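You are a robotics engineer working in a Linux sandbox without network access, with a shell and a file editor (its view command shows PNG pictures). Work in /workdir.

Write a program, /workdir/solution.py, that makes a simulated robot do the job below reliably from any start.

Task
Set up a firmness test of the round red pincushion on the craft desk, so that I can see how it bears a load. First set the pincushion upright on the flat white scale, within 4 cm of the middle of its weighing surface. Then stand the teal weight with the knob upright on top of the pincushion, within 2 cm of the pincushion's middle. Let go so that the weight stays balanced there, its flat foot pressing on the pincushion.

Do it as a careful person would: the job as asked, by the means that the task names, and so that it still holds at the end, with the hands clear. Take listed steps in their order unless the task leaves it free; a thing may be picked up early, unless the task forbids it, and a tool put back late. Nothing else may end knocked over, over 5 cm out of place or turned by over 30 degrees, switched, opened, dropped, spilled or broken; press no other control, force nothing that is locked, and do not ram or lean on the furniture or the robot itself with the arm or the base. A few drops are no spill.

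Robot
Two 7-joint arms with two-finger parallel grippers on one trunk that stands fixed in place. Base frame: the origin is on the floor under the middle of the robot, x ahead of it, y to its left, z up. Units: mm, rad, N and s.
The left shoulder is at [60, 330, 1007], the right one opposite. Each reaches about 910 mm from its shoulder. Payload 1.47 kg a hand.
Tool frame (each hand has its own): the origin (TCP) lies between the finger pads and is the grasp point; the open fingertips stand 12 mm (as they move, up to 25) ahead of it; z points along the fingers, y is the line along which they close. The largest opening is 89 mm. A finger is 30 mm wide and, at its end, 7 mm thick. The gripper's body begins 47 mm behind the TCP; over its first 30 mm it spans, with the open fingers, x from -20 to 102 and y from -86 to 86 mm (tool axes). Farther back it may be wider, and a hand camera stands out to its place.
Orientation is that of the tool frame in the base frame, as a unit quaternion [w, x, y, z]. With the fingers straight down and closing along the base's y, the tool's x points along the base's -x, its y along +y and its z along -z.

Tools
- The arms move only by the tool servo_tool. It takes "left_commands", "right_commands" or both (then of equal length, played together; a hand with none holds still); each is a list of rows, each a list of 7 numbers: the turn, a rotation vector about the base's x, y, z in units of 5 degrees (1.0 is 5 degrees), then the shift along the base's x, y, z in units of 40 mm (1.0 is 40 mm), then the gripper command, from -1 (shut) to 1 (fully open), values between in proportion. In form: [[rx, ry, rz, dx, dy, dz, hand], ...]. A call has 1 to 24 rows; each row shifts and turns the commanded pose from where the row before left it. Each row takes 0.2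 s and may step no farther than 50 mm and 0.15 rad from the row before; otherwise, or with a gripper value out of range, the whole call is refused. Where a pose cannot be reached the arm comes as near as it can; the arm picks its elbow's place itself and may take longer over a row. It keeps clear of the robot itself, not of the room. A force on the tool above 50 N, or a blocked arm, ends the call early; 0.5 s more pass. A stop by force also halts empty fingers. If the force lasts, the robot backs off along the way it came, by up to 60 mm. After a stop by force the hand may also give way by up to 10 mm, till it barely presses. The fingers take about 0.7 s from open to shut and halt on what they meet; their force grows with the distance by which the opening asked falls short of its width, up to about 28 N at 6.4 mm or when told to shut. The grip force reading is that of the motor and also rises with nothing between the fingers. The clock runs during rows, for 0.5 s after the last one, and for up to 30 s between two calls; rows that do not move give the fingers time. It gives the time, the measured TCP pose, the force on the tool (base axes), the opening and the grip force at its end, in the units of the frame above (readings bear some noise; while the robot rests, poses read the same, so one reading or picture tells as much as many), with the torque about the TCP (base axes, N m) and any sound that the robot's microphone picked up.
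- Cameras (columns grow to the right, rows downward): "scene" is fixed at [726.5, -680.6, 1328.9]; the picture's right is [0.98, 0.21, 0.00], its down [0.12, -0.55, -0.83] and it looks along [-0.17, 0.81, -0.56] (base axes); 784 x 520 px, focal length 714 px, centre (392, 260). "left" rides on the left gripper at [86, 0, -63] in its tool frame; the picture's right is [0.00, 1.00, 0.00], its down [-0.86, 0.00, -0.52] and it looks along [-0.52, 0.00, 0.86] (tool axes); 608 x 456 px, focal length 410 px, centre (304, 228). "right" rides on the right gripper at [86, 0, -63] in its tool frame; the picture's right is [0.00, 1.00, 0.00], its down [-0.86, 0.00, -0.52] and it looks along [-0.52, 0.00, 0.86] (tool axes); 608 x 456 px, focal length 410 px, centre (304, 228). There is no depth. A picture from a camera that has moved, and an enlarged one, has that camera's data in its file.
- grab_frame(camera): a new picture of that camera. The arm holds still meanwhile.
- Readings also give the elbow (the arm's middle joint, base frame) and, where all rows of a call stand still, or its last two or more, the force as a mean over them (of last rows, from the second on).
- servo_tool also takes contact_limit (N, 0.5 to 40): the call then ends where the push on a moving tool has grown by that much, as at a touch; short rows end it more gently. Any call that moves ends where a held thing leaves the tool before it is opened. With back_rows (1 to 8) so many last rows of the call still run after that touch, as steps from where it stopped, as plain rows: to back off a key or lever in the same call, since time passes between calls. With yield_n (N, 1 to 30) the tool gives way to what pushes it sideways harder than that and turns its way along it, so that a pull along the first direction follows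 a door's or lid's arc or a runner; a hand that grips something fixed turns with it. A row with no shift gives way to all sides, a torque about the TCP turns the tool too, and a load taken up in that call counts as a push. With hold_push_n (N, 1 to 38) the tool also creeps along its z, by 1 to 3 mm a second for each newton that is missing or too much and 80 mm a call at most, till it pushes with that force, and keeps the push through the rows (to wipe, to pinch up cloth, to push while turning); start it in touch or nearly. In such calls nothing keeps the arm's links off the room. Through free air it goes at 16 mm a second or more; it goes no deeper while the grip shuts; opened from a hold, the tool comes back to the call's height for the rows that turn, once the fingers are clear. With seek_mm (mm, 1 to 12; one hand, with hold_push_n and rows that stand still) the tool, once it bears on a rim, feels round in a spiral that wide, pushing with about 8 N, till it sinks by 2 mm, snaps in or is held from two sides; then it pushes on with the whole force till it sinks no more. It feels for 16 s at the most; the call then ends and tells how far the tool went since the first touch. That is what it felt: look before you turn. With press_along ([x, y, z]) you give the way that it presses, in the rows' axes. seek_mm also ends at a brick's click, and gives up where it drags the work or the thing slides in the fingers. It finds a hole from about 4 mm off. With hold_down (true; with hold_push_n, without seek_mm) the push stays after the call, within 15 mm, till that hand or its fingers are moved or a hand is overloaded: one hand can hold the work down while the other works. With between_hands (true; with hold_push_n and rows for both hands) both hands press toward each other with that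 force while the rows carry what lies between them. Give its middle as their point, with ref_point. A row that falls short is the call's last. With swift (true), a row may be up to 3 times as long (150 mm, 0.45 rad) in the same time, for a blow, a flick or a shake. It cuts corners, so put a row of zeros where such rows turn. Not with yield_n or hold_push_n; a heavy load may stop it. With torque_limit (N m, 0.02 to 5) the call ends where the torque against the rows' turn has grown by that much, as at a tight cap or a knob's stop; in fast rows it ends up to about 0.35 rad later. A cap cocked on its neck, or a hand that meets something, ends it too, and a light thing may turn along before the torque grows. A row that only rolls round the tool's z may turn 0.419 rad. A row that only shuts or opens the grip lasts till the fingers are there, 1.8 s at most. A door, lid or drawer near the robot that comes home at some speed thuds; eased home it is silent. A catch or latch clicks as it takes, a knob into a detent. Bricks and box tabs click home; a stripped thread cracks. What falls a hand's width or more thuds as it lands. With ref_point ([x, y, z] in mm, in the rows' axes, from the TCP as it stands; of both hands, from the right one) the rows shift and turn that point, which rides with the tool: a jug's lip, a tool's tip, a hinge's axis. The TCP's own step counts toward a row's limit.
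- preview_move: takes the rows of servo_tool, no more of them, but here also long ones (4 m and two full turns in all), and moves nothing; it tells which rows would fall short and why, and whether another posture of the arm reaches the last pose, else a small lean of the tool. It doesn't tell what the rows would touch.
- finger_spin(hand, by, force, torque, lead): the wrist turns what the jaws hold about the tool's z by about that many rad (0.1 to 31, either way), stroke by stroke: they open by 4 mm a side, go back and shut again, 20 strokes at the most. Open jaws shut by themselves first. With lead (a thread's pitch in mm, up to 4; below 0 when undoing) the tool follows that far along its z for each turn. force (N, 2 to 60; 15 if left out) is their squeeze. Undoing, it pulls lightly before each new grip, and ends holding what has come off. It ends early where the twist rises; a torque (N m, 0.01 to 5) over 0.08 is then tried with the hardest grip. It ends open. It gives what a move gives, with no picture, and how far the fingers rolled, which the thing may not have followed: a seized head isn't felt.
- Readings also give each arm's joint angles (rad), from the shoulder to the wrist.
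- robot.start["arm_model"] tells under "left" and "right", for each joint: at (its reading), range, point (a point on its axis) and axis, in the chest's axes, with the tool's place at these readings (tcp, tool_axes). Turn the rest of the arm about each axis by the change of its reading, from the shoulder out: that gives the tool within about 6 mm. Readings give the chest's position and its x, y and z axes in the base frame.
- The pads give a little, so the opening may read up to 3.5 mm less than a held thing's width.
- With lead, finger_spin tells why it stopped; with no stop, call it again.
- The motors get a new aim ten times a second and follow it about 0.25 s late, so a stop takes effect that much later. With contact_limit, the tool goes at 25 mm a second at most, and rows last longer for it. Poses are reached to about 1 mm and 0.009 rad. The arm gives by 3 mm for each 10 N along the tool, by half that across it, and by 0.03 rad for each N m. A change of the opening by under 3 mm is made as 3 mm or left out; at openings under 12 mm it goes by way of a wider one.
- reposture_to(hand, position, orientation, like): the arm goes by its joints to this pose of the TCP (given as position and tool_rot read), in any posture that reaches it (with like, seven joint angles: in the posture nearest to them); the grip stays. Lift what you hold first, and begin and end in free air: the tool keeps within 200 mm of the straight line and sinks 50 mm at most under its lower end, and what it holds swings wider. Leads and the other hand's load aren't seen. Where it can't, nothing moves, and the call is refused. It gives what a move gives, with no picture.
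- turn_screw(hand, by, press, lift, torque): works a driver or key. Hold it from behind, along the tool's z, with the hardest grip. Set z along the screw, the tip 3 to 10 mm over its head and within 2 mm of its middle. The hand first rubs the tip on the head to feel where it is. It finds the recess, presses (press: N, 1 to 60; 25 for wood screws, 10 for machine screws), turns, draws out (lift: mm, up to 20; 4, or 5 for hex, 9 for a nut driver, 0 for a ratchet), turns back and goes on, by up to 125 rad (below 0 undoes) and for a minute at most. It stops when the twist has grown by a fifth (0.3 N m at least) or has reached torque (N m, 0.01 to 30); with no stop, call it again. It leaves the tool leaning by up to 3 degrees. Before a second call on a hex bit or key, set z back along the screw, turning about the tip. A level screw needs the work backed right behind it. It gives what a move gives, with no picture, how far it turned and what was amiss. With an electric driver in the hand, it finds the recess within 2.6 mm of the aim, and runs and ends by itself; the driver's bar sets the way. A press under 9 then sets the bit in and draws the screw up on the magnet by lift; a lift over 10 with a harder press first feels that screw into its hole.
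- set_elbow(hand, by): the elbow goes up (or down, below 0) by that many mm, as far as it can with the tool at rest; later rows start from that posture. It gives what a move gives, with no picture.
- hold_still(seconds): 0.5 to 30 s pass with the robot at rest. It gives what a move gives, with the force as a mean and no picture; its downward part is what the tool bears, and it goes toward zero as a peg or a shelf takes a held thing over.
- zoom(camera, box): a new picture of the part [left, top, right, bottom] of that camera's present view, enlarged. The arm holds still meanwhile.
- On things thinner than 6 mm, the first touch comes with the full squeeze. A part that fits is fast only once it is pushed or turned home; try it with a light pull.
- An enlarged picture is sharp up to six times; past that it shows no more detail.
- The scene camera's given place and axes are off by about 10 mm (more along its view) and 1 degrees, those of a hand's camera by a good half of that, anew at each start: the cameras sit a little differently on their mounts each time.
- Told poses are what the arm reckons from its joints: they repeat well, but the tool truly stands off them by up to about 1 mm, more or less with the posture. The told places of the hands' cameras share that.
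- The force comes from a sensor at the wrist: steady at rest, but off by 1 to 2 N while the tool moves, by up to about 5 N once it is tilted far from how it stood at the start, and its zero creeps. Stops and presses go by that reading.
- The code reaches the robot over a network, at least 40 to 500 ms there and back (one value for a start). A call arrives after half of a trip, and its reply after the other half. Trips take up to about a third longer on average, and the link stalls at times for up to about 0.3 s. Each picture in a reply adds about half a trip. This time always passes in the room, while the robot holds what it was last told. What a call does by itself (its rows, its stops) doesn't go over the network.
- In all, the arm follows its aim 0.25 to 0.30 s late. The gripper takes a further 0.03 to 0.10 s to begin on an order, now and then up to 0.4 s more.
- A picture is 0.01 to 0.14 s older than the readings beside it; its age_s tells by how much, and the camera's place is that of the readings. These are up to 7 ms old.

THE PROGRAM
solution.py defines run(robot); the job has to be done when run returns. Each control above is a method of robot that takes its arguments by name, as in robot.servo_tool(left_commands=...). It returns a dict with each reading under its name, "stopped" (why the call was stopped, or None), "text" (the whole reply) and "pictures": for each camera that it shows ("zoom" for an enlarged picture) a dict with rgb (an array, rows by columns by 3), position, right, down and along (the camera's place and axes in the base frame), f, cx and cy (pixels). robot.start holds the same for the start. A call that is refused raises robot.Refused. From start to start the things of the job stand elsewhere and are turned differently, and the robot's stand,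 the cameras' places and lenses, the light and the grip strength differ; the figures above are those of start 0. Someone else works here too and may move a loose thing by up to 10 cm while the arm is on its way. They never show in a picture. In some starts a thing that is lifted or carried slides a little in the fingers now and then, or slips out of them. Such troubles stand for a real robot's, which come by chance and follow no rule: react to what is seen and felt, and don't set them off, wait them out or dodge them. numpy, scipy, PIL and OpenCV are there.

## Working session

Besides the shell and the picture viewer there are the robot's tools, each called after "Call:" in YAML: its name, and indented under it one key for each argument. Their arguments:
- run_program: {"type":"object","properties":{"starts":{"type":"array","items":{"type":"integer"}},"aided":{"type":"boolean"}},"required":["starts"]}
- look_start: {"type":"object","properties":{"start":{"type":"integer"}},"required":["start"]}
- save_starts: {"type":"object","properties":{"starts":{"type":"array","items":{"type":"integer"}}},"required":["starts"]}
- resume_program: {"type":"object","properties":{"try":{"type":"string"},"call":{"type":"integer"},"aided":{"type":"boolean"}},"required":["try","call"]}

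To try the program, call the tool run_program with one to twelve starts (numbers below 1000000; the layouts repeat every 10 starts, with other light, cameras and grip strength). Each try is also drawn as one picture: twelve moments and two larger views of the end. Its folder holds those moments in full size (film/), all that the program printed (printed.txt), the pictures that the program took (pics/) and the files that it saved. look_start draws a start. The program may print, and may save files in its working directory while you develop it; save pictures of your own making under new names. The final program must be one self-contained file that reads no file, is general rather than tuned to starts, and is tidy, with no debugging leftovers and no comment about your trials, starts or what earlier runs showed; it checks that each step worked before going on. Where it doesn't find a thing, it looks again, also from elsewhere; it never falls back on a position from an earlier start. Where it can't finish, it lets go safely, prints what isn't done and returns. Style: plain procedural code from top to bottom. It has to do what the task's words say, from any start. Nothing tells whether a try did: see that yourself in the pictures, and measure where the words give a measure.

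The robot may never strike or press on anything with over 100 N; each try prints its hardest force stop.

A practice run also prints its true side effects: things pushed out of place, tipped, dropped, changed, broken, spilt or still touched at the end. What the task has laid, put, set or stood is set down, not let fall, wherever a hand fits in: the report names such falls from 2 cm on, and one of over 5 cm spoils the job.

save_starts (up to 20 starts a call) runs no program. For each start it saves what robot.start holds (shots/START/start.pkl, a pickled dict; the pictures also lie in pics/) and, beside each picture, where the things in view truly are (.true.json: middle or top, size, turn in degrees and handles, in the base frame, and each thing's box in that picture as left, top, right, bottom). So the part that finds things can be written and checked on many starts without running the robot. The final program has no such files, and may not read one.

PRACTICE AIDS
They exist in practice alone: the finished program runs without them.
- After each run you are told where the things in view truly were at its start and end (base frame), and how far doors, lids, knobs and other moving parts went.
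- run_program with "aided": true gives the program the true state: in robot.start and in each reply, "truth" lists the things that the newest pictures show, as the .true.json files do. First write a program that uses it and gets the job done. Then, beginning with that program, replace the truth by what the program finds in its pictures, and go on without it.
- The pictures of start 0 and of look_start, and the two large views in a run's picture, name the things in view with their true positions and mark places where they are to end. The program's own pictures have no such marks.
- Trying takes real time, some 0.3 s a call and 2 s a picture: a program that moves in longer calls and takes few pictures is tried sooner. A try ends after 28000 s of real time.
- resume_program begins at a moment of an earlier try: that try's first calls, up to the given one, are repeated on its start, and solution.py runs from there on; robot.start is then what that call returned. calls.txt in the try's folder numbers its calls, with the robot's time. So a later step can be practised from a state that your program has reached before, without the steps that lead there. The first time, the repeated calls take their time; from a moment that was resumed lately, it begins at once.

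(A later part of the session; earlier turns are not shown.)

```bash
cd /workdir; wc -l my/src/*.py; cat my/src/p1_head.py my/src/p2_see.py
```

```text
  134 my/src/p1_head.py
  274 my/src/p2_see.py
  194 my/src/p3_move.py
  180 my/src/p4_plan.py
  135 my/src/p5_work.py
   21 my/src/p9_begin.py
   31 my/src/p9_run.py
  969 total
"""Stand the red pincushion on the white scale, then stand the teal weight on the pincushion.

Lengths are in mm and places in the base frame. A round thing is known by its foot (the middle
of its underside) and its axis. Every round of the work begins with a look at how things stand,
so a thing that has been moved or has slipped out of the hand is found and taken again.
"""
from types import SimpleNamespace as Record

import cv2
import numpy as np
from scipy.optimize import least_squares
from scipy.spatial.transform import Rotation

UP = np.array([0.0, 0.0, 1.0])
FLAT = np.array([1.0, 1.0, 0.0])
FINGERS_DOWN = np.diag([1.0, -1.0, -1.0])

# A grip holds a thing at this height on its axis by the point "pad" of the tool frame. The fingers
# come up with the width "opening", are told to go to "closing", and stop within the range "held".
BELLY_GRIP = Record(height=31.0, pad=(0.0, 0.0, 0.0), opening=89.0, closing=55.0, held=(45.0, 80.0))
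KNOB_GRIP = Record(height=31.5, pad=(-6.0, 0.0, 16.0), opening=40.0, closing=0.0, held=(9.0, 26.0))
RIM_GRIP = Record(height=5.0, pad=(0.0, 0.0, 13.0), opening=70.0, closing=0.0, held=(15.0, 56.0))

# The things. A profile lists (radius, height) pairs of one convex part. In a picture a colour ends
# "fringe" pixels inside the true outline, and a good fit misses the outline by less than "rough" mm.
CUSHION = dict(name="pincushion", colour="red", radius=38.8, height=48.0, fringe=0.9, rough=1.3,
               profiles=[[(24.9, 0), (38.8, 14.7), (38.8, 33.3), (24, 48)]],
               standing_grip=BELLY_GRIP, toppled_grip=BELLY_GRIP)
WEIGHT = dict(name="teal weight", colour="teal", radius=25.5, height=38.0, fringe=0.9, rough=0.6,
              profiles=[[(24, 0), (25.5, 2), (25.5, 8.3), (22.5, 10.8), (8, 15)],
                        [(7.5, 14), (6, 30)], [(6, 28), (9, 31), (4, 38)]],
              standing_grip=KNOB_GRIP, toppled_grip=RIM_GRIP)
OTHER_WEIGHT = dict(WEIGHT, name="yellow weight", colour="yellow")
CUSHION_LEAF = [(13.8, 48.2)]
LEAF_FRINGE = 1.8
SCALE_HALF = np.array([110.0, 85.0])
SCALE_HEIGHT = 18.0
PAN_OFFSET = 18.0        # from the scale's middle to the pan's, away from the display

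# The robot.
OPEN = 89.0
TOOL_LENGTH = 247.0      # from the wrist's middle to the TCP
WRIST_OFFSET = 76.0
ARM_LENGTH = 649.0
FARTHEST = 960.0         # things farther than this from both shoulders are none of the job's
PARK = np.array([360.0, 250.0, 1085.0])
TURNS = np.radians([0, 15, -15, 30, -30, 50, -50, 70, -70, 90, -90])   # of the hand from the arm's direction
TILTS = np.radians([0, 10, 20, 25, 30, 35, 40, 45, 50, 55, 60])
RIGHTING_TILTS = np.radians([-35, -25, -15, -5, 35, 45, 55, 65])

# The work.
LEVELS = (670.0, 1000.0)  # heights at which a thing on a desk may stand
ROUNDS = 20
NEARBY = 130.0           # how far from its last place a thing is looked for first
TRAVEL_HEIGHT = 190.0    # of the empty hand over the desk
CARRY_GAP = 20.0         # between a carried thing and whatever it passes
PAN_TOLERANCE = 22.0
STACK_TOLERANCE = 11.0
UPRIGHT = np.radians(10)
TOPPLED = np.radians(58)  # a thing that leans less than this falls back on its foot


# ---------------------------------------------------------------- geometry

def rings(profile, count=32):
    """Points on the body of revolution with these (radius, height) pairs."""
    angle = np.linspace(0, 2 * np.pi, count, endpoint=False)
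    return np.vstack([np.column_stack([r * np.cos(angle), r * np.sin(angle), np.full(count, z)])
                      for r, z in profile])


def heading(angle):
    return np.array([np.cos(angle), np.sin(angle), 0.0])


def bearing(vector):
    return np.arctan2(vector[1], vector[0])


def wrap(angle):
    return (angle + np.pi) % (2 * np.pi) - np.pi


def span(vectors):
    """Length as seen from above."""
    return np.linalg.norm(vectors[..., :2], axis=-1)


def lean(axis):
    return np.arccos(np.clip(axis[2], -1, 1))


def leaning(axis):
    """The shortest rotation that turns an upright thing's axis into this one."""
    return Rotation.from_rotvec(lean(axis) * heading(bearing(axis) + np.pi / 2)).as_matrix()


def tool_axes(yaw, tilt, roll=0.0):
    """Fingers down and the camera toward yaw, then the fingertips tilted toward yaw."""
    return Rotation.from_euler("ZYX", [yaw, -tilt, roll]).as_matrix() @ FINGERS_DOWN


def toppled(thing):
    return lean(thing.axis) > TOPPLED


def grip_of(thing):
    return thing.toppled_grip if toppled(thing) else thing.standing_grip


def middle(thing):
    return thing.foot + thing.axis * thing.height / 2


def body(thing, foot, axis):
    return foot + np.vstack(thing.parts) @ leaning(axis).T


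def finger_points(width, side):
    """Corners of one finger with its links, in the tool frame."""
    tip = np.interp(width, [20, 58, OPEN], [25, 21, 12])
    return np.array([[x, side * (width / 2 + y), z] for x in (-15, 15)
                     for z, thickness in ((tip, 7), (tip - 18, 15), (-25, 32), (-47, 41))
                     for y in (0, thickness)])


def pan_middle(job):
    return job.scale.middle - PAN_OFFSET * heading(job.scale.angle)


def nearest_hand(job, place):
    return min(job.hands, key=lambda hand: span(place - hand.shoulder))


# ---------------------------------------------------------------- pictures

def grow(mask, size):
    return cv2.dilate(mask, np.ones((size, size), np.uint8))


def colour_masks(rgb):
    smooth = cv2.GaussianBlur(rgb, (0, 0), 1).astype(np.float32) / 255
    hue, saturation, value = cv2.split(cv2.cvtColor(smooth, cv2.COLOR_RGB2HSV))
    masks = dict(red=((hue > 340) | (hue < 11)) & (saturation > 0.3) & (value > 0.1),
                 wood=(hue > 12) & (hue < 38) & (saturation > 0.3) & (value > 0.2),
                 yellow=(hue > 41) & (hue < 66) & (saturation > 0.4) & (value > 0.2),
                 green=(hue > 68) & (hue < 155) & (saturation > 0.17) & (value > 0.08),
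                 teal=(hue > 160) & (hue < 210) & (saturation > 0.25) & (value > 0.08),
                 white=(saturation < 0.2) & (value > 0.5))
    masks["dark"] = value < 0.55 * (np.median(value[masks["wood"]]) if masks["wood"].any() else 0.5)
    kernel = np.ones((3, 3), np.uint8)
    return {name: cv2.morphologyEx(mask.astype(np.uint8), cv2.MORPH_OPEN, kernel)
            for name, mask in masks.items()}


def project(view, points):
    local = (points - view.position) @ view.axes
    return view.centre + view.f * local[..., :2] / np.maximum(local[..., 2:], 1.0)


def shows(view, colour, points):
    """For each point: whether it is in sight, and whether it shows this colour there."""
    pixels = np.round(project(view, points)).astype(int)
    column = np.clip(pixels[..., 0], 0, view.blind.shape[1] - 1)
    row = np.clip(pixels[..., 1], 0, view.blind.shape[0] - 1)
    in_sight = view.blind[row, column] == 0
    return in_sight, in_sight & (view.masks[colour][row, column] > 0)


def off_outline(view, parts, pixels):
    """Signed distance of the pixels from the joint outline of convex parts, given by their points."""
    distances = []
    for part in parts:
        corners = project(view, part)
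        hull = corners[cv2.convexHull(corners.astype(np.float32), returnPoints=False)[:, 0]]
        edges = np.roll(hull, -1, axis=0) - hull
        normals = edges[:, ::-1] * [1, -1] / np.maximum(span(edges), 1e-9)[:, None]
        distances.append((pixels @ normals.T - (hull * normals).sum(axis=1)).max(axis=1))
    return np.min(distances, axis=0)


def picture_axes(picture):
    return np.column_stack([picture["right"], picture["down"], picture["along"]])


def mounted(hand, error):
    """The hand's camera in the tool frame, with the mount's error (shift, turn) put right."""
    told = hand.camera
    return Record(position=told.position + error[:3], f=told.f, centre=told.centre,
                  axes=Rotation.from_rotvec(error[3:] / 100).as_matrix() @ told.axes)


def calibrate(hand, masks):
    """Find the mount's error from the edges of the open fingers; keep the best-founded result."""
    fingers = [np.array([[x * half, side * y, z] for x in (-1, 1) for y in (44.3, 50.5)
                         for half, z in ((13.5, 12.2), (15.3, 10.4), (15.3, -30))]) for side in (-1, 1)]
    solid = grow(cv2.erode(masks["dark"], np.ones((13, 13), np.uint8)), 21)
    backed = grow((masks["wood"] | masks["white"]) & (1 - masks["dark"]), 5)
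    edge = masks["dark"] - cv2.erode(masks["dark"], cv2.getStructuringElement(cv2.MORPH_CROSS, (3, 3)))
    edges = np.argwhere((edge & solid & backed)[:-4])[::3, ::-1].astype(float)
    error = hand.mount_error
    for gate in (40, 10, 3):
        camera = mounted(hand, error)
        left, right = project(camera, np.array([[15, -51.5, 0], [15, 51.5, 0]]))[:, 0]
        inner = (edges[:, 0] > left) & (edges[:, 0] < right)
        pixels = edges[inner & (np.abs(off_outline(camera, fingers, edges)) < gate)]
        error = least_squares(lambda e: np.r_[off_outline(mounted(hand, e), fingers, pixels),
                                              e * [0.75, 0.75, 0.75, 6, 6, 6]],
                              error, loss="soft_l1", max_nfev=30).x
    on_right = np.count_nonzero(pixels[:, 0] > (left + right) / 2)
    support = min(on_right, len(pixels) - on_right)
    if support > hand.support:
        hand.mount_error, hand.support = error, support


def make_view(job, camera, picture):
    """A picture's colour masks, its camera, and where the border or a finger hides the room."""
    view = Record(position=np.array(picture["position"], float), axes=picture_axes(picture),
                  f=picture["f"], centre=np.array([picture["cx"], picture["cy"]]),
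                  masks=colour_masks(picture["rgb"]), blind=np.ones(picture["rgb"].shape[:2], np.uint8))
    view.blind[3:-3, 3:-3] = 0
    for hand in job.hands:
        if hand.name == camera:
            width = job.readings[f"{camera}_width"]
            if width > OPEN - 1.5:
                calibrate(hand, view.masks)
            true = mounted(hand, hand.mount_error)
            tool = view.axes @ hand.camera.axes.T
            view.position = view.position + tool @ (true.position - hand.camera.position)
            view.axes = tool @ true.axes
            for side in (-1, 1):
                hull = cv2.convexHull(project(true, finger_points(width, side)).astype(np.int32))
                cv2.fillConvexPoly(view.blind, hull, 1)
                cv2.polylines(view.blind, [hull], True, 1, 17)
    job.views.append(view)
    return view


def look(job, camera):
    return make_view(job, camera, job.robot.grab_frame(camera=camera)["pictures"][camera])


# ---------------------------------------------------------------- finding things in pictures

def outer_edge(contour, hidden, count):
    """Pixels spread over the contour's outer edge where nothing hides it, and the share left in sight."""
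    radius = cv2.minEnclosingCircle(contour)[1]
    band = cv2.polylines(np.zeros_like(hidden), [cv2.convexHull(contour)], True, 1, int(radius / 6) + 2)
    edge = contour[band[contour[:, 0, 1], contour[:, 0, 0]] > 0, 0]
    free = edge[hidden[edge[:, 1], edge[:, 0]] == 0]
    if len(free) < count:
        return None, 0.0
    return free[np.linspace(0, len(free) - 1, count).astype(int)].astype(float), len(free) / len(edge)


def patches(mask, least_area):
    contours = cv2.findContours(mask, cv2.RETR_EXTERNAL, cv2.CHAIN_APPROX_NONE)[0]
    return [contour for contour in contours if cv2.contourArea(contour) >= least_area]


def fit(thing, sightings, foot, axis, level_doubt, may_lean=False):
    """Move the thing's shape onto the outlines seen. Gives foot, axis and the misfit in mm."""
    centre, turned = foot + axis * thing.height / 2, leaning(axis)
    leaf = rings(CUSHION_LEAF)

    def pose(change):
        rotation = turned @ Rotation.from_rotvec([*change[3:] / 30, 0]).as_matrix() if may_lean else turned
        return centre + change[:3] - rotation[:, 2] * thing.height / 2, rotation

    def misses(change):
        base, rotation = pose(change)
        parts, found = [base + part @ rotation.T for part in thing.parts], []
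        for seen in sightings:
            pixel = (centre - seen.view.position) @ seen.view.axes[:, 2] / seen.view.f
            found.append(pixel * (off_outline(seen.view, parts, seen.outline) + thing.fringe))
            if seen.leaf is not None:
                found.append(pixel * (off_outline(seen.view, [base + leaf @ rotation.T], seen.leaf) + LEAF_FRINGE))
        return np.concatenate(found)

    doubt = np.array([100, 100, level_doubt, 30, 30][:5 if may_lean else 3])
    change = least_squares(lambda c: np.r_[misses(c), 2 * c / doubt], np.zeros(len(doubt)),
                           loss="soft_l1", f_scale=0.7, max_nfev=30, xtol=1e-3).x
    base, rotation = pose(change)
    return base, rotation[:, 2], np.mean(np.minimum(np.abs(misses(change)), 10))


def sightings_of(job, thing, view, near=None):
    """Patches in the picture that may be the thing (at about the place near), the likeliest first."""
    is_cushion = thing is job.cushion
    hidden = view.blind | grow(view.masks["teal"], 9) if is_cushion else view.blind
    ground = view.masks["wood"] | view.masks["white"] | (0 if is_cushion else view.masks["red"])
    level = job.desk if near is None else near[2]
    found = []
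    for contour in patches(view.masks[thing.colour], 150):
        centre, radius = cv2.minEnclosingCircle(contour)
        ray = view.axes @ [*(centre - view.centre) / view.f, 1]
        sized = view.f * thing.radius / (radius + thing.fringe)
        depth = sized if level is None else (level + thing.height / 2 - view.position[2]) / min(ray[2], -0.05)
        foot = view.position + depth * ray - UP * thing.height / 2
        if not 0.6 < depth / sized < 1.5 or span(foot - nearest_hand(job, foot).shoulder) > FARTHEST:
            continue
        if (near is not None and span(foot - near) > NEARBY) or not LEVELS[0] < foot[2] < LEVELS[1]:
            continue
        outline, whole = outer_edge(contour, hidden, 40)
        if outline is None:
            continue
        patch = cv2.fillConvexPoly(np.zeros_like(hidden), cv2.convexHull(contour), 1)
        leaves = patches(view.masks["green"] & patch, 0.08 * radius ** 2) if is_cushion else []
        leaf = outer_edge(max(leaves, key=cv2.contourArea), hidden, 12)[0] if leaves else None
        seen = Record(view=view, outline=outline, leaf=leaf, whole=whole)
        seen.foot, _, seen.misfit = fit(thing, [seen], foot, UP, 100 if level is None else 15)
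        around = (grow(patch, 21) > grow(patch, 9)) & (view.blind == 0)
        seen.cost = seen.misfit + 6 * (1 - ground[around].sum() / max(around.sum(), 1))
        if is_cushion and near is None and leaf is None:
            seen.cost += 2
        if seen.cost < (5.5 if near is None else 9):
            found.append(seen)
    return sorted(found, key=lambda seen: seen.cost)


def locate_in_pair(job, thing, views, near):
    """Place and lean of the thing from two pictures. False unless they agree with its shape."""
    sightings = [seen for view in views for seen in sightings_of(job, thing, view, near)[:1]]
    if len(sightings) < 2 or min(seen.whole for seen in sightings) < 0.4:
        return False
    centre = np.mean([seen.foot for seen in sightings], axis=0) + UP * thing.height / 2
    fits = [fit(thing, sightings, centre - UP * thing.height / 2, UP, 60, may_lean=True)]
    if fits[0][2] > thing.rough or lean(fits[0][1]) > UPRIGHT:
        for tip in np.radians([35, 120]):
            for turn in np.radians(range(0, 360, 60)):
                axis = UP * np.cos(tip) + heading(turn) * np.sin(tip)
                fits.append(fit(thing, sightings, centre - axis * thing.height / 2, axis, 60, may_lean=True))
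    foot, axis, misfit = min(fits, key=lambda one: one[2] + 0.05 * lean(one[1]))
    if misfit > 2.2:
        return False
    if lean(axis) < UPRIGHT:
        foot, axis, _ = fit(thing, sightings, foot, UP, 60)
    thing.foot, thing.axis, thing.measured = foot, axis, True
    return True


def relocate(job, thing, view, level_doubt):
    """Bring the thing's place up to date from one near picture. Gives its shift, or None if unseen."""
    for seen in sightings_of(job, thing, view, thing.foot):
        start = (seen.foot - thing.axis * thing.height / 2) * FLAT + UP * thing.foot[2]
        foot, _, misfit = fit(thing, [seen], start, thing.axis, level_doubt)
        if misfit < 2.2 and seen.whole > 0.3:
            shift, thing.foot = np.linalg.norm(foot - thing.foot), foot
            return shift
    return None


def notice(job, view, busy=None):
    """Note the things that stand plainly in the picture and have not been measured lately."""
    for thing in job.things:
        if thing is not busy and not thing.measured:
            for seen in sightings_of(job, thing, view, thing.foot)[:1]:
                if seen.misfit < 1.8 and seen.whole > 0.75 and seen.cost < 3.5:
                    thing.foot, thing.axis = seen.foot, UP


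def match_scale(job, view, known=None, cell=5.0):
    """The best place for a white rectangle of the scale's size with wood around it, near the known one."""
    centre, size = (np.array([600.0, 0.0]), (500, 1000)) if known is None else (known.middle, (260, 260))
    xs, ys = (centre[i] + np.arange(-size[i], size[i] + 1, cell) for i in (0, 1))
    grid = np.stack(np.meshgrid(xs, ys, job.desk + SCALE_HEIGHT, indexing="ij"), axis=-1)[:, :, 0]
    white = 1.0 * shows(view, "white", grid)[1] - shows(view, "wood", grid)[1]
    offsets = np.stack(np.meshgrid(*[np.arange(-165, 166, cell)] * 2, indexing="ij"), axis=-1)
    best = None
    for turn in np.radians(np.arange(-90, 90, 3) if known is None else np.arange(-45, 46, 3)):
        angle = turn + (known.angle if known else 0)
        gap = (np.abs(offsets @ tool_axes(angle, 0)[:2, :2]) - SCALE_HALF).max(axis=-1)
        inside, border = np.clip(0.5 - gap / cell, 0, 1), np.clip(0.5 - (gap - 25) / cell, 0, 1)
        border -= inside
        inner = cv2.filter2D(white, -1, inside / inside.sum(), borderType=cv2.BORDER_CONSTANT)
        outer = cv2.filter2D(white, -1, -border / border.sum(), borderType=cv2.BORDER_CONSTANT)
        score = np.minimum(inner, outer) + inner + outer
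        if known:
            score = inner + outer - span(grid - known.middle) / 2500 - abs(turn) / 15
        at = np.unravel_index(score.argmax(), score.shape)
        if best is None or score[at] > best.score:
            best = Record(score=score[at], middle=grid[at], angle=angle, inner=inner[at], outer=outer[at])
    return best


def on_scale(scale, along, across):
    """A grid of points on the scale's top, counted from its middle."""
    along, across = np.meshgrid(along, across)
    return scale.middle + np.outer(along, heading(scale.angle)) + np.outer(across, heading(scale.angle + np.pi / 2))


def display_side(scale, view):
    """Above 0 if the display and the button lie toward the scale's angle, below 0 if opposite."""
    view.masks["covered"] = grow(view.masks["red"] | view.masks["teal"] | view.masks["wood"], 21)
    marked = []
    for end in (1, -1):
        strip = on_scale(scale, end * np.arange(72, 101, 2), np.arange(-70, 71, 2))
        in_sight, covered = shows(view, "covered", strip)
        marked.append(np.mean(in_sight & ~covered & ~shows(view, "white", strip)[1]))
    return marked[0] - marked[1]


def scale_gone(scale, view):
    """Whether bare desk shows where the scale ought to be."""
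    top = on_scale(scale, *(np.arange(15 - half, half - 14, 5) for half in SCALE_HALF))
    return np.mean(shows(view, "wood", top)[1]) > 0.04
```

```bash
cd /workdir; cat my/src/p3_move.py my/src/p4_plan.py
```

```text
# ---------------------------------------------------------------- moving

def rotation_of(quaternion):
    return Rotation.from_quat([*quaternion[1:], quaternion[0]]).as_matrix()


def tool_pose(job, hand):
    return np.array(job.readings[f"{hand.name}_position"]), rotation_of(job.readings[f"{hand.name}_tool_rot"])


def wrist_angles(hand, position, rotation):
    """Yaw, tilt and roll of a tool pose; the yaw lies within half a turn of the arm's own direction."""
    yaw, pitch, roll = Rotation.from_matrix(rotation @ FINGERS_DOWN).as_euler("ZYX")
    outward = bearing(position - hand.shoulder)
    return np.array([outward + wrap(yaw - outward), -pitch, roll])


def waypoints(job, hand, poses, step, turn=0.13):
    """Poses one row apart that lead from where the tool is through the given ones."""
    position, rotation = tool_pose(job, hand)
    angles, way = wrist_angles(hand, position, rotation), []
    for end, end_rotation in poses:
        shift, change = end - position, wrist_angles(hand, end, end_rotation) - angles
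        count = int(np.ceil(max(1, np.linalg.norm(shift) / step, np.abs(change).sum() / turn) - 0.05))
        way += [(position + shift * k / count, tool_axes(*(angles + change * k / count))) for k in range(1, count + 1)]
        position, angles = end, angles + change
    return way


def commands(job, hand, way, width):
    """The rows for these waypoints, as the argument of servo_tool or preview_move."""
    rows = []
    for (position, rotation), (end, end_rotation) in zip([tool_pose(job, hand), *way], way):
        turn = Rotation.from_matrix(end_rotation @ rotation.T).as_rotvec() / np.radians(5)
        rows.append([*turn.tolist(), *((end - position) / 40).tolist(), 2 * width / OPEN - 1])
    return {f"{hand.name}_commands": rows}


def move(job, hand, poses, width, step=40.0, **limits):
    """Lead the tool through the poses, going on where it lags. True if it came to the end without a stop."""
    way, lags, hand.parked = poses, 0, False
    while way and lags < 3:
        way = waypoints(job, hand, way, step)
        job.readings = job.robot.servo_tool(**commands(job, hand, way[:24], width), **limits)
        if job.readings["stopped"]:
            return False
        gaps = [np.linalg.norm(tool_pose(job, hand)[0] - position) for position, _ in way[:24]]
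        if gaps[-1] < 2.5:
            way = way[24:]
        else:
            way, lags = way[min(np.argmin(gaps) + 1, len(gaps) - 1):], lags + 1
    return np.linalg.norm(tool_pose(job, hand)[0] - poses[-1][0]) < 5


def set_fingers(job, hand, width):
    job.readings = job.robot.servo_tool(**{f"{hand.name}_commands": [[0] * 6 + [2 * width / OPEN - 1]] * 3})


def holding(job, hand, thing):
    width, force = job.readings[f"{hand.name}_width"], job.readings[f"{hand.name}_grip_force"]
    return grip_of(thing).held[0] < width < grip_of(thing).held[1] and force > 3


def swing(job, hand, position, rotation):
    """Take the empty hand to a pose over the top of everything, into a posture with the elbow up."""
    here, now = tool_pose(job, hand)
    safe = min(here[2], position[2]) if job.desk is None else job.desk + TRAVEL_HEIGHT
    if here[2] < safe - 5 or job.readings[f"{hand.name}_width"] < OPEN - 3:
        move(job, hand, [(here + UP * max(safe - here[2], 0), now)], OPEN)
    high, outward = position + UP * max(safe - position[2], 0), bearing(position - hand.shoulder)
    twist = wrist_angles(hand, position, rotation)[0] - outward
    like = [hand.senses[0] * outward, 0.3, 0.0, 2.0, 0.0, 0.6, hand.senses[1] * twist]
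    hand.parked = False
    try:
        job.readings = job.robot.reposture_to(hand=hand.name, position=high.tolist(), like=[float(q) for q in like],
                                              orientation=np.roll(Rotation.from_matrix(rotation).as_quat(), 1).tolist())
    except job.robot.Refused:
        return move(job, hand, [(high, rotation), (position, rotation)], OPEN)
    if job.readings["stopped"]:
        return False
    return high[2] == position[2] or move(job, hand, [(position, rotation)], OPEN)


def park(job, hand):
    if not hand.parked:
        swing(job, hand, PARK * [1, hand.side, 1], tool_axes(0, 0))
        hand.parked = True


def make_way(job, hand):
    for other in job.hands:
        if other is not hand:
            park(job, other)


def travel(job, hand, position, rotation):
    make_way(job, hand)
    return swing(job, hand, position, rotation)


def let_go(job, hand, width):
    """Open the fingers and draw them back the way they came."""
    if abs(job.readings[f"{hand.name}_width"] - width) > 2:
        set_fingers(job, hand, width)
    position, rotation = tool_pose(job, hand)
    move(job, hand, [(position - 75 * rotation[:, 2], rotation)], width, step=15)


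# ---------------------------------------------------------------- looking

def look_at(job, place, aside, height):
    """A picture of the place from above and from this far aside, toward the robot's middle."""
    at_work = [hand for hand in job.hands if not hand.parked and span(place - hand.shoulder) < 830]
    hand = at_work[0] if at_work else nearest_hand(job, place)
    yaw = bearing(place - hand.shoulder)
    rotation = tool_axes(yaw, np.radians(np.interp(span(place - hand.shoulder), [550, 760, 900], [15, 25, 45])))
    ray = rotation @ hand.camera.axes @ [0, -0.08, 1]
    camera = place + height * ray / ray[2] - aside * hand.side * heading(yaw + np.pi / 2)
    travel(job, hand, camera - rotation @ hand.camera.position, rotation)
    return look(job, hand.name)


def overviews(job):
    """Pictures of the desk, as many as are asked for: the scene camera's, then each hand's."""
    for hand in job.hands:
        park(job, hand)
    yield look(job, "scene")
    for hand in job.hands:
        for yaw in np.radians([10, -35, 55]) * hand.side:
            travel(job, hand, hand.home * FLAT + UP * PARK[2], tool_axes(yaw, np.radians(55)))
            yield look(job, hand.name)


def measure(job, thing, guess):
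    """Look at the guessed place from two sides. True if the thing is there."""
    views, desk = [], job.desk
    if desk is None:
        job.desk = guess[2]
    for aside in (-80, 115):
        views.append(look_at(job, guess, aside, 275))
        sightings = sightings_of(job, thing, views[-1], guess)
        if not sightings:
            break
        guess = sightings[0].foot
    found = len(views) == 2 and locate_in_pair(job, thing, views, guess)
    job.desk = body(thing, thing.foot, thing.axis)[:, 2].min() if found and desk is None else desk
    if found:
        for other in job.things:
            if not other.measured and other.foot is not None and span(other.foot - guess) < NEARBY:
                locate_in_pair(job, other, views, other.foot)
        for view in views:
            notice(job, view)
    return found


def find(job, thing):
    """Measure the thing where it was last, or else wherever a search shows something like it."""
    if thing.measured or (thing.foot is not None and measure(job, thing, thing.foot)):
        return True
    for view in overviews(job):
        for seen in sightings_of(job, thing, view)[:2]:
            if measure(job, thing, seen.foot):
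                return True
    return False


def measure_scale(job, guess):
    """Look at the guessed place from above. True if the scale is there."""
    for _ in range(2):
        view = look_at(job, guess.middle, 0, 340)
        notice(job, view)
        found = match_scale(job, view, guess)
        if found.inner < 0.45 or found.outer < 0.3:
            return False
        shift, guess = span(found.middle - guess.middle), found
        if shift < 45:
            break
    if display_side(guess, view) < -0.01:
        guess.angle = wrap(guess.angle + np.pi)
    job.scale = guess
    return True


def find_scale(job):
    """Measure the scale where it was last, or else wherever a search shows something like it."""
    if job.scale is not None and measure_scale(job, job.scale):
        return True
    for view in overviews(job):
        guess = match_scale(job, view)
        if guess.inner > 0.35 and guess.outer > 0.2 and measure_scale(job, guess):
            return True
    return False


# ---------------------------------------------------------------- planning

def hand_points(width):
    """Points all over the fingers, the palm, the camera and the wrist, in the tool frame."""
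    points = []
    for side in (-1, 1):
        corners = finger_points(width, side)
        points += [corners, corners[:8] * [0, 1, 1], (corners[:-2] + corners[2:]) / 2]
    for box in ([(-20, 20), (-width / 2 - 41, width / 2 + 41), (-77, -47)], [(20, 102), (-22, 22), (-85, -47)],
                [(-45, 45), (-60, 60), (-250, -77)], [(-62, -45), (-18, 18), (-135, -90)]):
        ticks = [np.linspace(low, high, int((high - low) / 30) + 2) for low, high in box]
        points.append(np.stack(np.meshgrid(*ticks), axis=-1).reshape(-1, 3))
    return np.vstack(points)


def obstacles(job, points, busy):
    """For the scale and each thing but the busy one: the points' level distance from it, and its top."""
    local = np.abs((points - job.scale.middle) @ tool_axes(job.scale.angle, 0)[:, :2]) - SCALE_HALF
    yield span(np.maximum(local, 0)), job.scale.middle[2]
    for thing in job.things:
        if thing is not busy and thing.foot is not None:
            shape = body(thing, thing.foot, thing.axis)
            top = max(shape[:, 2].max(), job.desk + thing.height)
            yield span(points - middle(thing)) - span(shape - middle(thing)).max(), top


def bare_desk(job, places, radius):
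    """For each place: whether the pictures so far mostly showed plain wood all around it."""
    points = (places * FLAT + UP * job.desk)[:, None] + rings([(radius, 0), (radius / 2, 0)], 10)
    in_sight, wood = np.sum([shows(view, "wood", points) for view in job.views], axis=0)
    return (wood >= 0.5 * np.maximum(in_sight, 1)).all(axis=1)


def reach_left(hand, position, rotation):
    """How much farther the arm could stretch at this pose."""
    to_wrist = position - TOOL_LENGTH * rotation[:, 2] - hand.shoulder
    along = to_wrist @ rotation[:, 2]
    return ARM_LENGTH - np.hypot(along, np.linalg.norm(to_wrist - along * rotation[:, 2]) - WRIST_OFFSET)


def grip_pose(job, hand, thing, foot, axis, rotation):
    """The pose that grips the thing there with the tool so turned, and its merit. None if it won't do."""
    grip, floor = grip_of(thing), body(thing, foot, axis)[:, 2].min()
    position = foot + grip.height * axis - rotation @ grip.pad
    reach = min(reach_left(hand, position + UP * rise, rotation) for rise in (0, 25))
    twist = abs(np.degrees(wrist_angles(hand, position, rotation)[0] - bearing(position - hand.shoulder)))
    if reach < 2 or twist > 160:
        return None
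    points = position + hand_points(grip.opening) @ rotation.T
    points = np.vstack([points - back * rotation[:, 2] for back in (0, 15, 45)])
    room = min((np.maximum(gap, points[:, 2] - top).min() for gap, top in obstacles(job, points, thing)
                if top > floor + 6), default=np.inf)
    if room < 1 or points[:, 2].min() < floor + 1:
        return None
    cramped = max(420 - span(position - TOOL_LENGTH * rotation[:, 2] - hand.shoulder), 0)
    merit = min(reach, 30) + 3 * min(room, 15) - twist / 6 - cramped / 5
    return Record(position=position, rotation=rotation, axis=axis, merit=merit)


def best(poses):
    return max(filter(None, poses), key=lambda pose: pose.merit, default=None)


def turned_tools(hand, place, tilt):
    return [tool_axes(bearing(place - hand.shoulder) + turn, tilt) for turn in TURNS]


def place_pose(job, hand, thing, pick, goal, tilt):
    """The best pose with this tilt in which the thing, picked up so, rests on the goal."""
    poses = []
    for rotation in turned_tools(hand, goal, tilt):
        axis = rotation @ pick.rotation.T @ pick.axis
        foot = goal - UP * body(thing, np.zeros(3), axis)[:, 2].min()
        poses.append(grip_pose(job, hand, thing, foot, axis, rotation))
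    return best(poses)


def make_plan(job, hand, thing, pick, goal, tilt, drawback):
    place = pick and place_pose(job, hand, thing, pick, goal, tilt)
    return place and Record(hand=hand, pick=pick, place=place, tilt=tilt, final=False,
                            merit=pick.merit + place.merit - drawback)


def ranked(plans):
    return sorted(filter(None, plans), key=lambda plan: -plan.merit)


def plans_between(job, thing, foot, axis, goal):
    """The ways for one hand to take a standing or leaning thing and stand it on the goal, the best first."""
    plans = []
    for hand in job.hands:
        for tilt in TILTS:
            pick = best(grip_pose(job, hand, thing, foot, axis, leaning(axis) @ rotation)
                        for rotation in turned_tools(hand, foot, tilt))
            plans.append(make_plan(job, hand, thing, pick, goal, tilt, abs(np.degrees(tilt) - 30) / 2))
    return ranked(plans)


def plans_to_right(job, thing, goal):
    """The ways to grip a toppled thing across its rim and tip it up until it falls on its foot."""
    plans = []
    for hand in job.hands:
        for yaw in bearing(thing.axis) + np.array([0, np.pi]):
            for tilt in RIGHTING_TILTS:
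                pick = grip_pose(job, hand, thing, thing.foot, thing.axis, tool_axes(yaw, tilt))
                for end_tilt in RIGHTING_TILTS if pick else []:
                    left = lean(tool_axes(yaw, end_tilt) @ pick.rotation.T @ thing.axis)
                    if left < TOPPLED:
                        plans.append(make_plan(job, hand, thing, pick, goal, end_tilt, np.degrees(left)))
    return ranked(plans)


def plans_to_fetch(job, thing, goal):
    """The ways to bring a toppled thing to the goal as it lies, gripped as squarely as may be."""
    plans = []
    for hand in job.hands:
        for tilt in TILTS[::2]:
            for rotation in turned_tools(hand, thing.foot, tilt):
                pick = grip_pose(job, hand, thing, thing.foot, thing.axis, rotation)
                plans.append(make_plan(job, hand, thing, pick, goal, tilt, 150 * abs(rotation[:, 1] @ thing.axis)))
    return ranked(plans)


def goal_of(job, thing):
    return pan_middle(job) if thing is job.cushion else job.cushion.foot + UP * job.cushion.height


def free_spots(job, thing):
    """Bare places on the desk near the thing's way to the scale, those in easy reach first."""
    ticks = np.arange(-400, 401, 20)
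    spots = (thing.foot * FLAT + UP * job.desk) + np.stack(np.meshgrid(ticks, ticks, 0), axis=-1).reshape(-1, 3)
    astray = span(spots[:, None] - np.linspace(thing.foot, pan_middle(job), 12)).min(axis=1)
    room = np.min([gap for gap, _ in obstacles(job, spots, thing)], axis=0) - thing.radius
    spans = [span(spots - hand.shoulder) for hand in job.hands]
    stretch = np.min(spans, axis=0) - 660 if toppled(thing) else np.max(spans, axis=0) - 780
    cost = np.maximum(stretch, 0) + astray / 3 + span(spots - thing.foot) / 5 - np.minimum(room, 60)
    spots = spots[[i for i in np.argsort(cost) if astray[i] < 260 and room[i] > 25]]
    return spots[bare_desk(job, spots, 70)][:45:3]


def plans_to_spot(job, thing):
    """The ways to a free spot from which a hand can take the thing on to the scale, or right it."""
    spots = free_spots(job, thing)
    if toppled(thing):
        tries = (planner(job, thing, spot) for planner in (plans_to_right, plans_to_fetch) for spot in spots)
    else:
        onward = pan_middle(job) + UP * (0 if thing is job.cushion else job.cushion.height)
        tries = (plans_between(job, thing, thing.foot, thing.axis, spot) for spot in spots
                 if plans_between(job, thing, spot, UP, onward))
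    return next(filter(None, tries), [])


def first_feasible(job, plans):
    """The first of the plans whose poses the arm's own preview passes."""
    for plan in plans[:8]:
        hand, pick, place = plan.hand, plan.pick, plan.place
        make_way(job, hand)
        poses = [(pick.position - 130 * pick.rotation[:, 2], pick.rotation), (pick.position, pick.rotation),
                 (place.position + UP * CARRY_GAP, place.rotation), (place.position, place.rotation)]
        preview = job.robot.preview_move(**commands(job, hand, waypoints(job, hand, poses, 300, 0.8), OPEN))
        if f"{hand.name} hand would fall short" not in preview:
            return plan
    return None


def route(job, hand, thing, start, end):
    """Corners of a way from start to end that leads round the other things where the desk has room."""
    length, along = span(end - start), heading(bearing(end - start))
    across, corners = np.cross(UP, along), []
    for other in job.things:
        if other is thing or other.foot is None:
            continue
        gap, offset = thing.radius + other.radius + 45, (other.foot - start) @ across
        if 30 < (other.foot - start) @ along < length - 70 and abs(offset) < gap:
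            sides = other.foot * FLAT + np.outer([-1, 1] if offset > 0 else [1, -1], gap * across)
            farthest = max(span(start - hand.shoulder), span(end - hand.shoulder))
            corners += list(sides[bare_desk(job, sides, 55) & (span(sides - hand.shoulder) < farthest)][:1])
    return np.array([start, *sorted(corners, key=lambda corner: corner @ along), end]) * FLAT
```

```bash
cd /workdir; cat my/src/p5_work.py my/src/p9_begin.py my/src/p9_run.py; cat my/build.sh; cat my/drop.py; cat my/dbg.py; cat my/sum.py
```

```text
# ---------------------------------------------------------------- handling

def pick_up(job, thing, plan):
    """Come up to the thing, look once more, and grip it. True if it is in the hand."""
    hand, rotation, planned, grip = plan.hand, plan.pick.rotation, thing.foot, grip_of(thing)
    if not (travel(job, hand, plan.pick.position - 130 * rotation[:, 2], rotation)
            and move(job, hand, [(plan.pick.position - 55 * rotation[:, 2], rotation)], grip.opening, step=20)):
        return False
    view = look(job, hand.name)
    notice(job, view, busy=thing)
    shift = relocate(job, thing, view, 4)
    if shift is None or shift > 12:
        print(f"The {thing.name} is no longer where it was; looking again.")
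        return False
    position = plan.pick.position + thing.foot - planned
    if not move(job, hand, [(position, rotation)], grip.opening, step=8, contact_limit=5):
        return False
    set_fingers(job, hand, grip.closing)
    plan.origin = Record(position=position, rotation=rotation)
    plan.load = (body(thing, thing.foot, thing.axis) - position) @ rotation
    return holding(job, hand, thing)


def carry(job, thing, plan, target, short=0.0):
    """Carry the thing low over the desk to above the target, or to this much short of it."""
    hand, grip = plan.hand, grip_of(thing)
    start, rotation = tool_pose(job, hand)
    corners = route(job, hand, thing, start, target.position)
    marks = np.r_[0, np.cumsum(span(np.diff(corners, axis=0)))] + 1e-3 * np.arange(len(corners))
    end = max(marks[-1] - short, 0)
    first, last = wrist_angles(hand, start, rotation), wrist_angles(hand, target.position, target.rotation)
    shape = np.vstack([plan.load, hand_points(grip.held[1])])
    places, rotations, heights = [], [], []
    for mark in np.linspace(0, end, int(max(end / 18, np.abs(last - first).sum() / 0.12)) + 2):
        places.append(np.array([np.interp(mark, marks, corners[:, i]) for i in range(3)]))
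        rotations.append(tool_axes(*(first + (last - first) * mark / marks[-1])))
        points = places[-1] + shape @ rotations[-1].T
        tops = [np.where(gap < 12, top, job.desk) for gap, top in obstacles(job, points, thing)]
        heights.append((np.max(tops, axis=0) - points[:, 2]).max() + CARRY_GAP)
    poses = [(place + UP * max(heights[max(i - 1, 0):i + 2]), rotations[i]) for i, place in enumerate(places)]
    return move(job, hand, poses, grip.closing, step=20) and holding(job, hand, thing)


def set_down(job, thing, hand, target):
    """Lower the thing until it touches; an early touch has to be felt twice. True if it rests there."""
    for _ in range(2):
        move(job, hand, [(target.position - 12 * UP, target.rotation)], grip_of(thing).closing,
             step=3, contact_limit=3)
        if not job.readings["stopped"] or not holding(job, hand, thing):
            return False
        if tool_pose(job, hand)[0][2] < target.position[2] + 5:
            break
    return True


def deliver(job, thing, plan):
    """Carry the thing to its place, look at that on the way, and set it down. True if it rests there."""
    hand, place = plan.hand, plan.place
    if plan.final:
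        if not carry(job, thing, plan, place, short=78):
            return False
        view = look(job, hand.name)
        if scale_gone(job.scale, view):
            return False
        if thing is job.weight:
            relocate(job, job.cushion, view, 0.5)
        place = place_pose(job, hand, thing, plan.pick, goal_of(job, thing), plan.tilt)
    return place is not None and carry(job, thing, plan, place) and set_down(job, thing, hand, place)


def carry_out(job, thing, plan):
    """One try at the plan. It ends with the hand empty and clear, however it went."""
    hand, grip = plan.hand, grip_of(thing)
    job.busy = (thing, plan)
    if pick_up(job, thing, plan):
        if not deliver(job, thing, plan):
            if holding(job, hand, thing):
                print(f"The {thing.name} could not be set down there; putting it back.")
                if carry(job, thing, plan, plan.origin):
                    set_down(job, thing, hand, plan.origin)
            else:
                print(f"The {thing.name} slipped out of the hand; looking for it.")
        position, rotation = tool_pose(job, hand)
        thing.foot, thing.axis = position + rotation @ grip.pad - UP * grip.height, UP
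    let_go(job, hand, grip.opening)
    job.busy = None
    for one in job.things:
        one.measured = False


def bring(job, thing, aside=False):
    """One try at taking the thing to its goal, or else to a free spot. False if there is no way."""
    plan = None
    if not aside and not toppled(thing):
        plan = first_feasible(job, plans_between(job, thing, thing.foot, thing.axis, goal_of(job, thing)))
    if plan:
        plan.final = True
    plan = plan or first_feasible(job, plans_to_spot(job, thing))
    if plan:
        carry_out(job, thing, plan)
    return plan is not None


# ---------------------------------------------------------------- the job

def stands_at(thing, goal, tolerance):
    return span(thing.foot - goal) < tolerance and abs(thing.foot[2] - goal[2]) < 10 and lean(thing.axis) < UPRIGHT


def work(job):
    """Take the next open step until none is left. Gives what kept the job from being done, or None."""
    cushion, weight = job.cushion, job.weight
    for _ in range(ROUNDS):
        if not find(job, cushion):
            return "the pincushion was not found"
        if not find_scale(job):
            return "the scale was not found"
        job.cushion_set = stands_at(cushion, pan_middle(job), PAN_TOLERANCE)
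        if job.cushion_set:
            if not find(job, weight):
                return "the teal weight was not found"
            if stands_at(weight, goal_of(job, weight), STACK_TOLERANCE):
                return None
            if not (bring(job, weight) or (span(weight.foot - cushion.foot) < NEARBY and bring(job, cushion, True))):
                return "no hand can take the teal weight to the pincushion"
            continue
        near = weight.foot is not None and min(span(weight.foot - cushion.foot),
                                               span(weight.foot - pan_middle(job))) < NEARBY
        near = near and find(job, weight)
        in_way = near and (span(weight.foot - cushion.foot) < 45 or span(weight.foot - pan_middle(job)) < 80)
        if not ((not in_way and bring(job, cushion)) or (near and bring(job, weight, True))):
            return "no hand can take the pincushion to the scale"
    return "too many tries went wrong"


def make_hand(start, name, side):
    model, picture = start["arm_model"][name], start["pictures"][name]
    tool = rotation_of(start[f"{name}_tool_rot"])
    camera = Record(position=tool.T @ np.subtract(picture["position"], start[f"{name}_position"]),
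                    axes=tool.T @ picture_axes(picture), f=picture["f"],
                    centre=np.array([picture["cx"], picture["cy"]]))
    return Record(name=name, side=side, camera=camera, mount_error=np.zeros(6), support=20, parked=False,
                  home=np.array(start[f"{name}_position"]),
                  shoulder=np.add(start["chest position"], model["point"][1] @ np.array(start["chest axes"])),
                  senses=np.sign([model["axis"][0][2], -np.dot(model["axis"][6], tool[:, 2])]))


def make_job(robot):
    cushion, weight, other = (Record(**kind, parts=[rings(profile) for profile in kind["profiles"]],
                                     foot=None, axis=UP, measured=False)
                              for kind in (CUSHION, WEIGHT, OTHER_WEIGHT))
    return Record(robot=robot, readings=robot.start, views=[], desk=None, scale=None, busy=None, cushion_set=False,
                  hands=[make_hand(robot.start, "left", 1), make_hand(robot.start, "right", -1)],
                  cushion=cushion, weight=weight, things=[cushion, weight, other])


def survey(job):
    """Rough places of the things from the pictures at the start."""
    views = {camera: make_view(job, camera, picture) for camera, picture in job.robot.start["pictures"].items()}
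    for seen in sightings_of(job, job.cushion, views["scene"])[:1]:
        job.desk = seen.foot[2]
        notice(job, views["scene"])
        job.cushion.foot, job.scale = seen.foot, match_scale(job, views["scene"])
        job.desk = None


def run(robot):
    job = make_job(robot)
    survey(job)
    try:
        for hand in job.hands:
            park(job, hand)
        problem = work(job)
    except robot.Refused as refusal:
        problem = f"the robot refused a call ({refusal})"
        if job.busy:
            thing, plan = job.busy
            if holding(job, plan.hand, thing) and carry(job, thing, plan, plan.origin):
                set_down(job, thing, plan.hand, plan.origin)
            let_go(job, plan.hand, grip_of(thing).opening)
    for hand in job.hands:
        park(job, hand)
    if problem is None:
        print("Done: the pincushion stands on the scale, and the teal weight on the pincushion.")
    else:
        print("Not done:", "" if job.cushion_set else "the pincushion is not known to stand on the scale, and",
              f"the teal weight is not known to stand on the pincushion: {problem}.")
cd /workdir/my/src; cat p1_head.py p2_see.py p3_move.py p4_plan.py p5_work.py p9_begin.py p9_run.py > ../final.py
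cd /workdir; cat my/final.py "$@" > solution.py; python -m py_compile solution.py; wc -l my/final.py


_deliver = deliver
_drops = []
def deliver(job, thing, plan):
    rng = np.random.default_rng(int(abs(job.robot.start['left_position'][0]) * 10) + len(_drops))
    if thing is job.weight and plan.final and len(_drops) < 3:
        short = rng.uniform(22, 52); _drops.append(short)
        if carry(job, thing, plan, plan.place, short=short):
            print(f'DROP {short:.0f}'); set_fingers(job, plan.hand, 40)
        return False
    return _deliver(job, thing, plan)


import pickle as _pk, time as _time
np.set_printoptions(precision=0, suppress=True, linewidth=170)
_T = []
def _trace(name, show):
    f = globals()[name]
    def g(*a, **k):
        r = f(*a, **k)
        t = show(r, *a, **k)
        if t: _T.append(f"[{a[0].readings['time_s']:.0f}s #{len(a[0].robot.log)-1}] {name} {t}")
        return r
    globals()[name] = g
_trace('locate_in_pair', lambda r, job, th, *a: f"{th.colour} {r} {th.foot} lean {np.degrees(lean(th.axis)):.0f} dir {np.degrees(bearing(th.axis)):.0f}")
_trace('measure', lambda r, job, th, g: None if r else f"{th.colour} FAILED at {g}")
_trace('relocate', lambda r, job, th, *v: f"{th.colour} {r and round(r,1)} {th.foot}")
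_trace('match_scale', lambda r, job, *a: f"{r.middle} {np.degrees(r.angle):.0f} in {r.inner:.2f} out {r.outer:.2f}")
_trace('first_feasible', lambda r, job, P: f"{len(P)} plans " + (f"#{[p is r for p in P].index(True)} {r.hand.name} tilt {np.degrees(wrist_angles(r.hand,r.pick.position,r.pick.rotation))}->{np.degrees(wrist_angles(r.hand,r.place.position,r.place.rotation))} left {np.degrees(lean(r.place.axis)):.0f} merit {r.pick.merit:.0f} {r.place.merit:.0f} to {r.place.position}" if r else 'none'))
_trace('move', lambda r, job, h, P, *a, **k: None if r or (k.get('step')==3 and job.readings['stopped']) else f"{h.name} {tool_pose(job,h)[0]-P[-1][0]} {str(job.readings['stopped'])[:60]}")
_trace('set_down', lambda r, job, th, h, t: f"{r} {np.round(tool_pose(job,h)[0]-t.position,1).tolist()}")
_trace('pick_up', lambda r, job, th, p: f"{r} w {job.readings[p.hand.name+'_width']} f {job.readings[p.hand.name+'_grip_force']}")
_trace('route', lambda r, *a: f"{r[1:-1]}" if len(r) > 2 else None)
_trace('swing', lambda r, job, h, p, R: f"{h.name} {r} {tool_pose(job,h)[0]-p} {np.round(job.readings[h.name+'_joint angles'],1).tolist()}")
_run = run
class _Log:
    def __init__(s, r): s.r = r; s.start = r.start; s.Refused = r.Refused; s.log = [('start', {}, r.start)]
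    def __getattr__(s, n):
        def f(**k):
            try: o = getattr(s.r, n)(**k)
            except s.Refused as e: _T.append(f'REFUSED {n} {e}'); raise
            s.log.append((n, k, o)); return o
        return f
def run(robot):
    L = _Log(robot)
    try: _run(L)
    finally:
        _pk.dump(L.log, open('log.pkl', 'wb')); open('trace.txt', 'w').write('\n'.join(_T) + '\n')
import sys,glob,re
for d in sorted(glob.glob(f'runs/{sys.argv[1]}_start*'),key=lambda s:int(s.split('start')[1])):
    print('==',d)
    for l in open(d+'/trace.txt').read().splitlines():
        l=re.sub(r'\s+',' ',l)
        if ' swing ' in l:
            q=eval(l[l.rindex('['):]); e=[abs(float(x)) for x in l.split('[')[2].split(']')[0].split()]
            if 'True' in l and abs(q[4])<1.3 and abs(q[2])<1.3 and q[3]<3 and max(e)<4: continue
        elif len(sys.argv)<3:
            if 'match_scale' in l or ('locate_in_pair' in l and 'lean 0' in l and ('True' in l or 'yellow' in l)) or 'pick_up True' in l: continue
            m=re.search(r'relocate \w+ ([\d.]+)',l)
            if m and float(m.group(1))<4.5: continue
        print(' ',l[:150])
```

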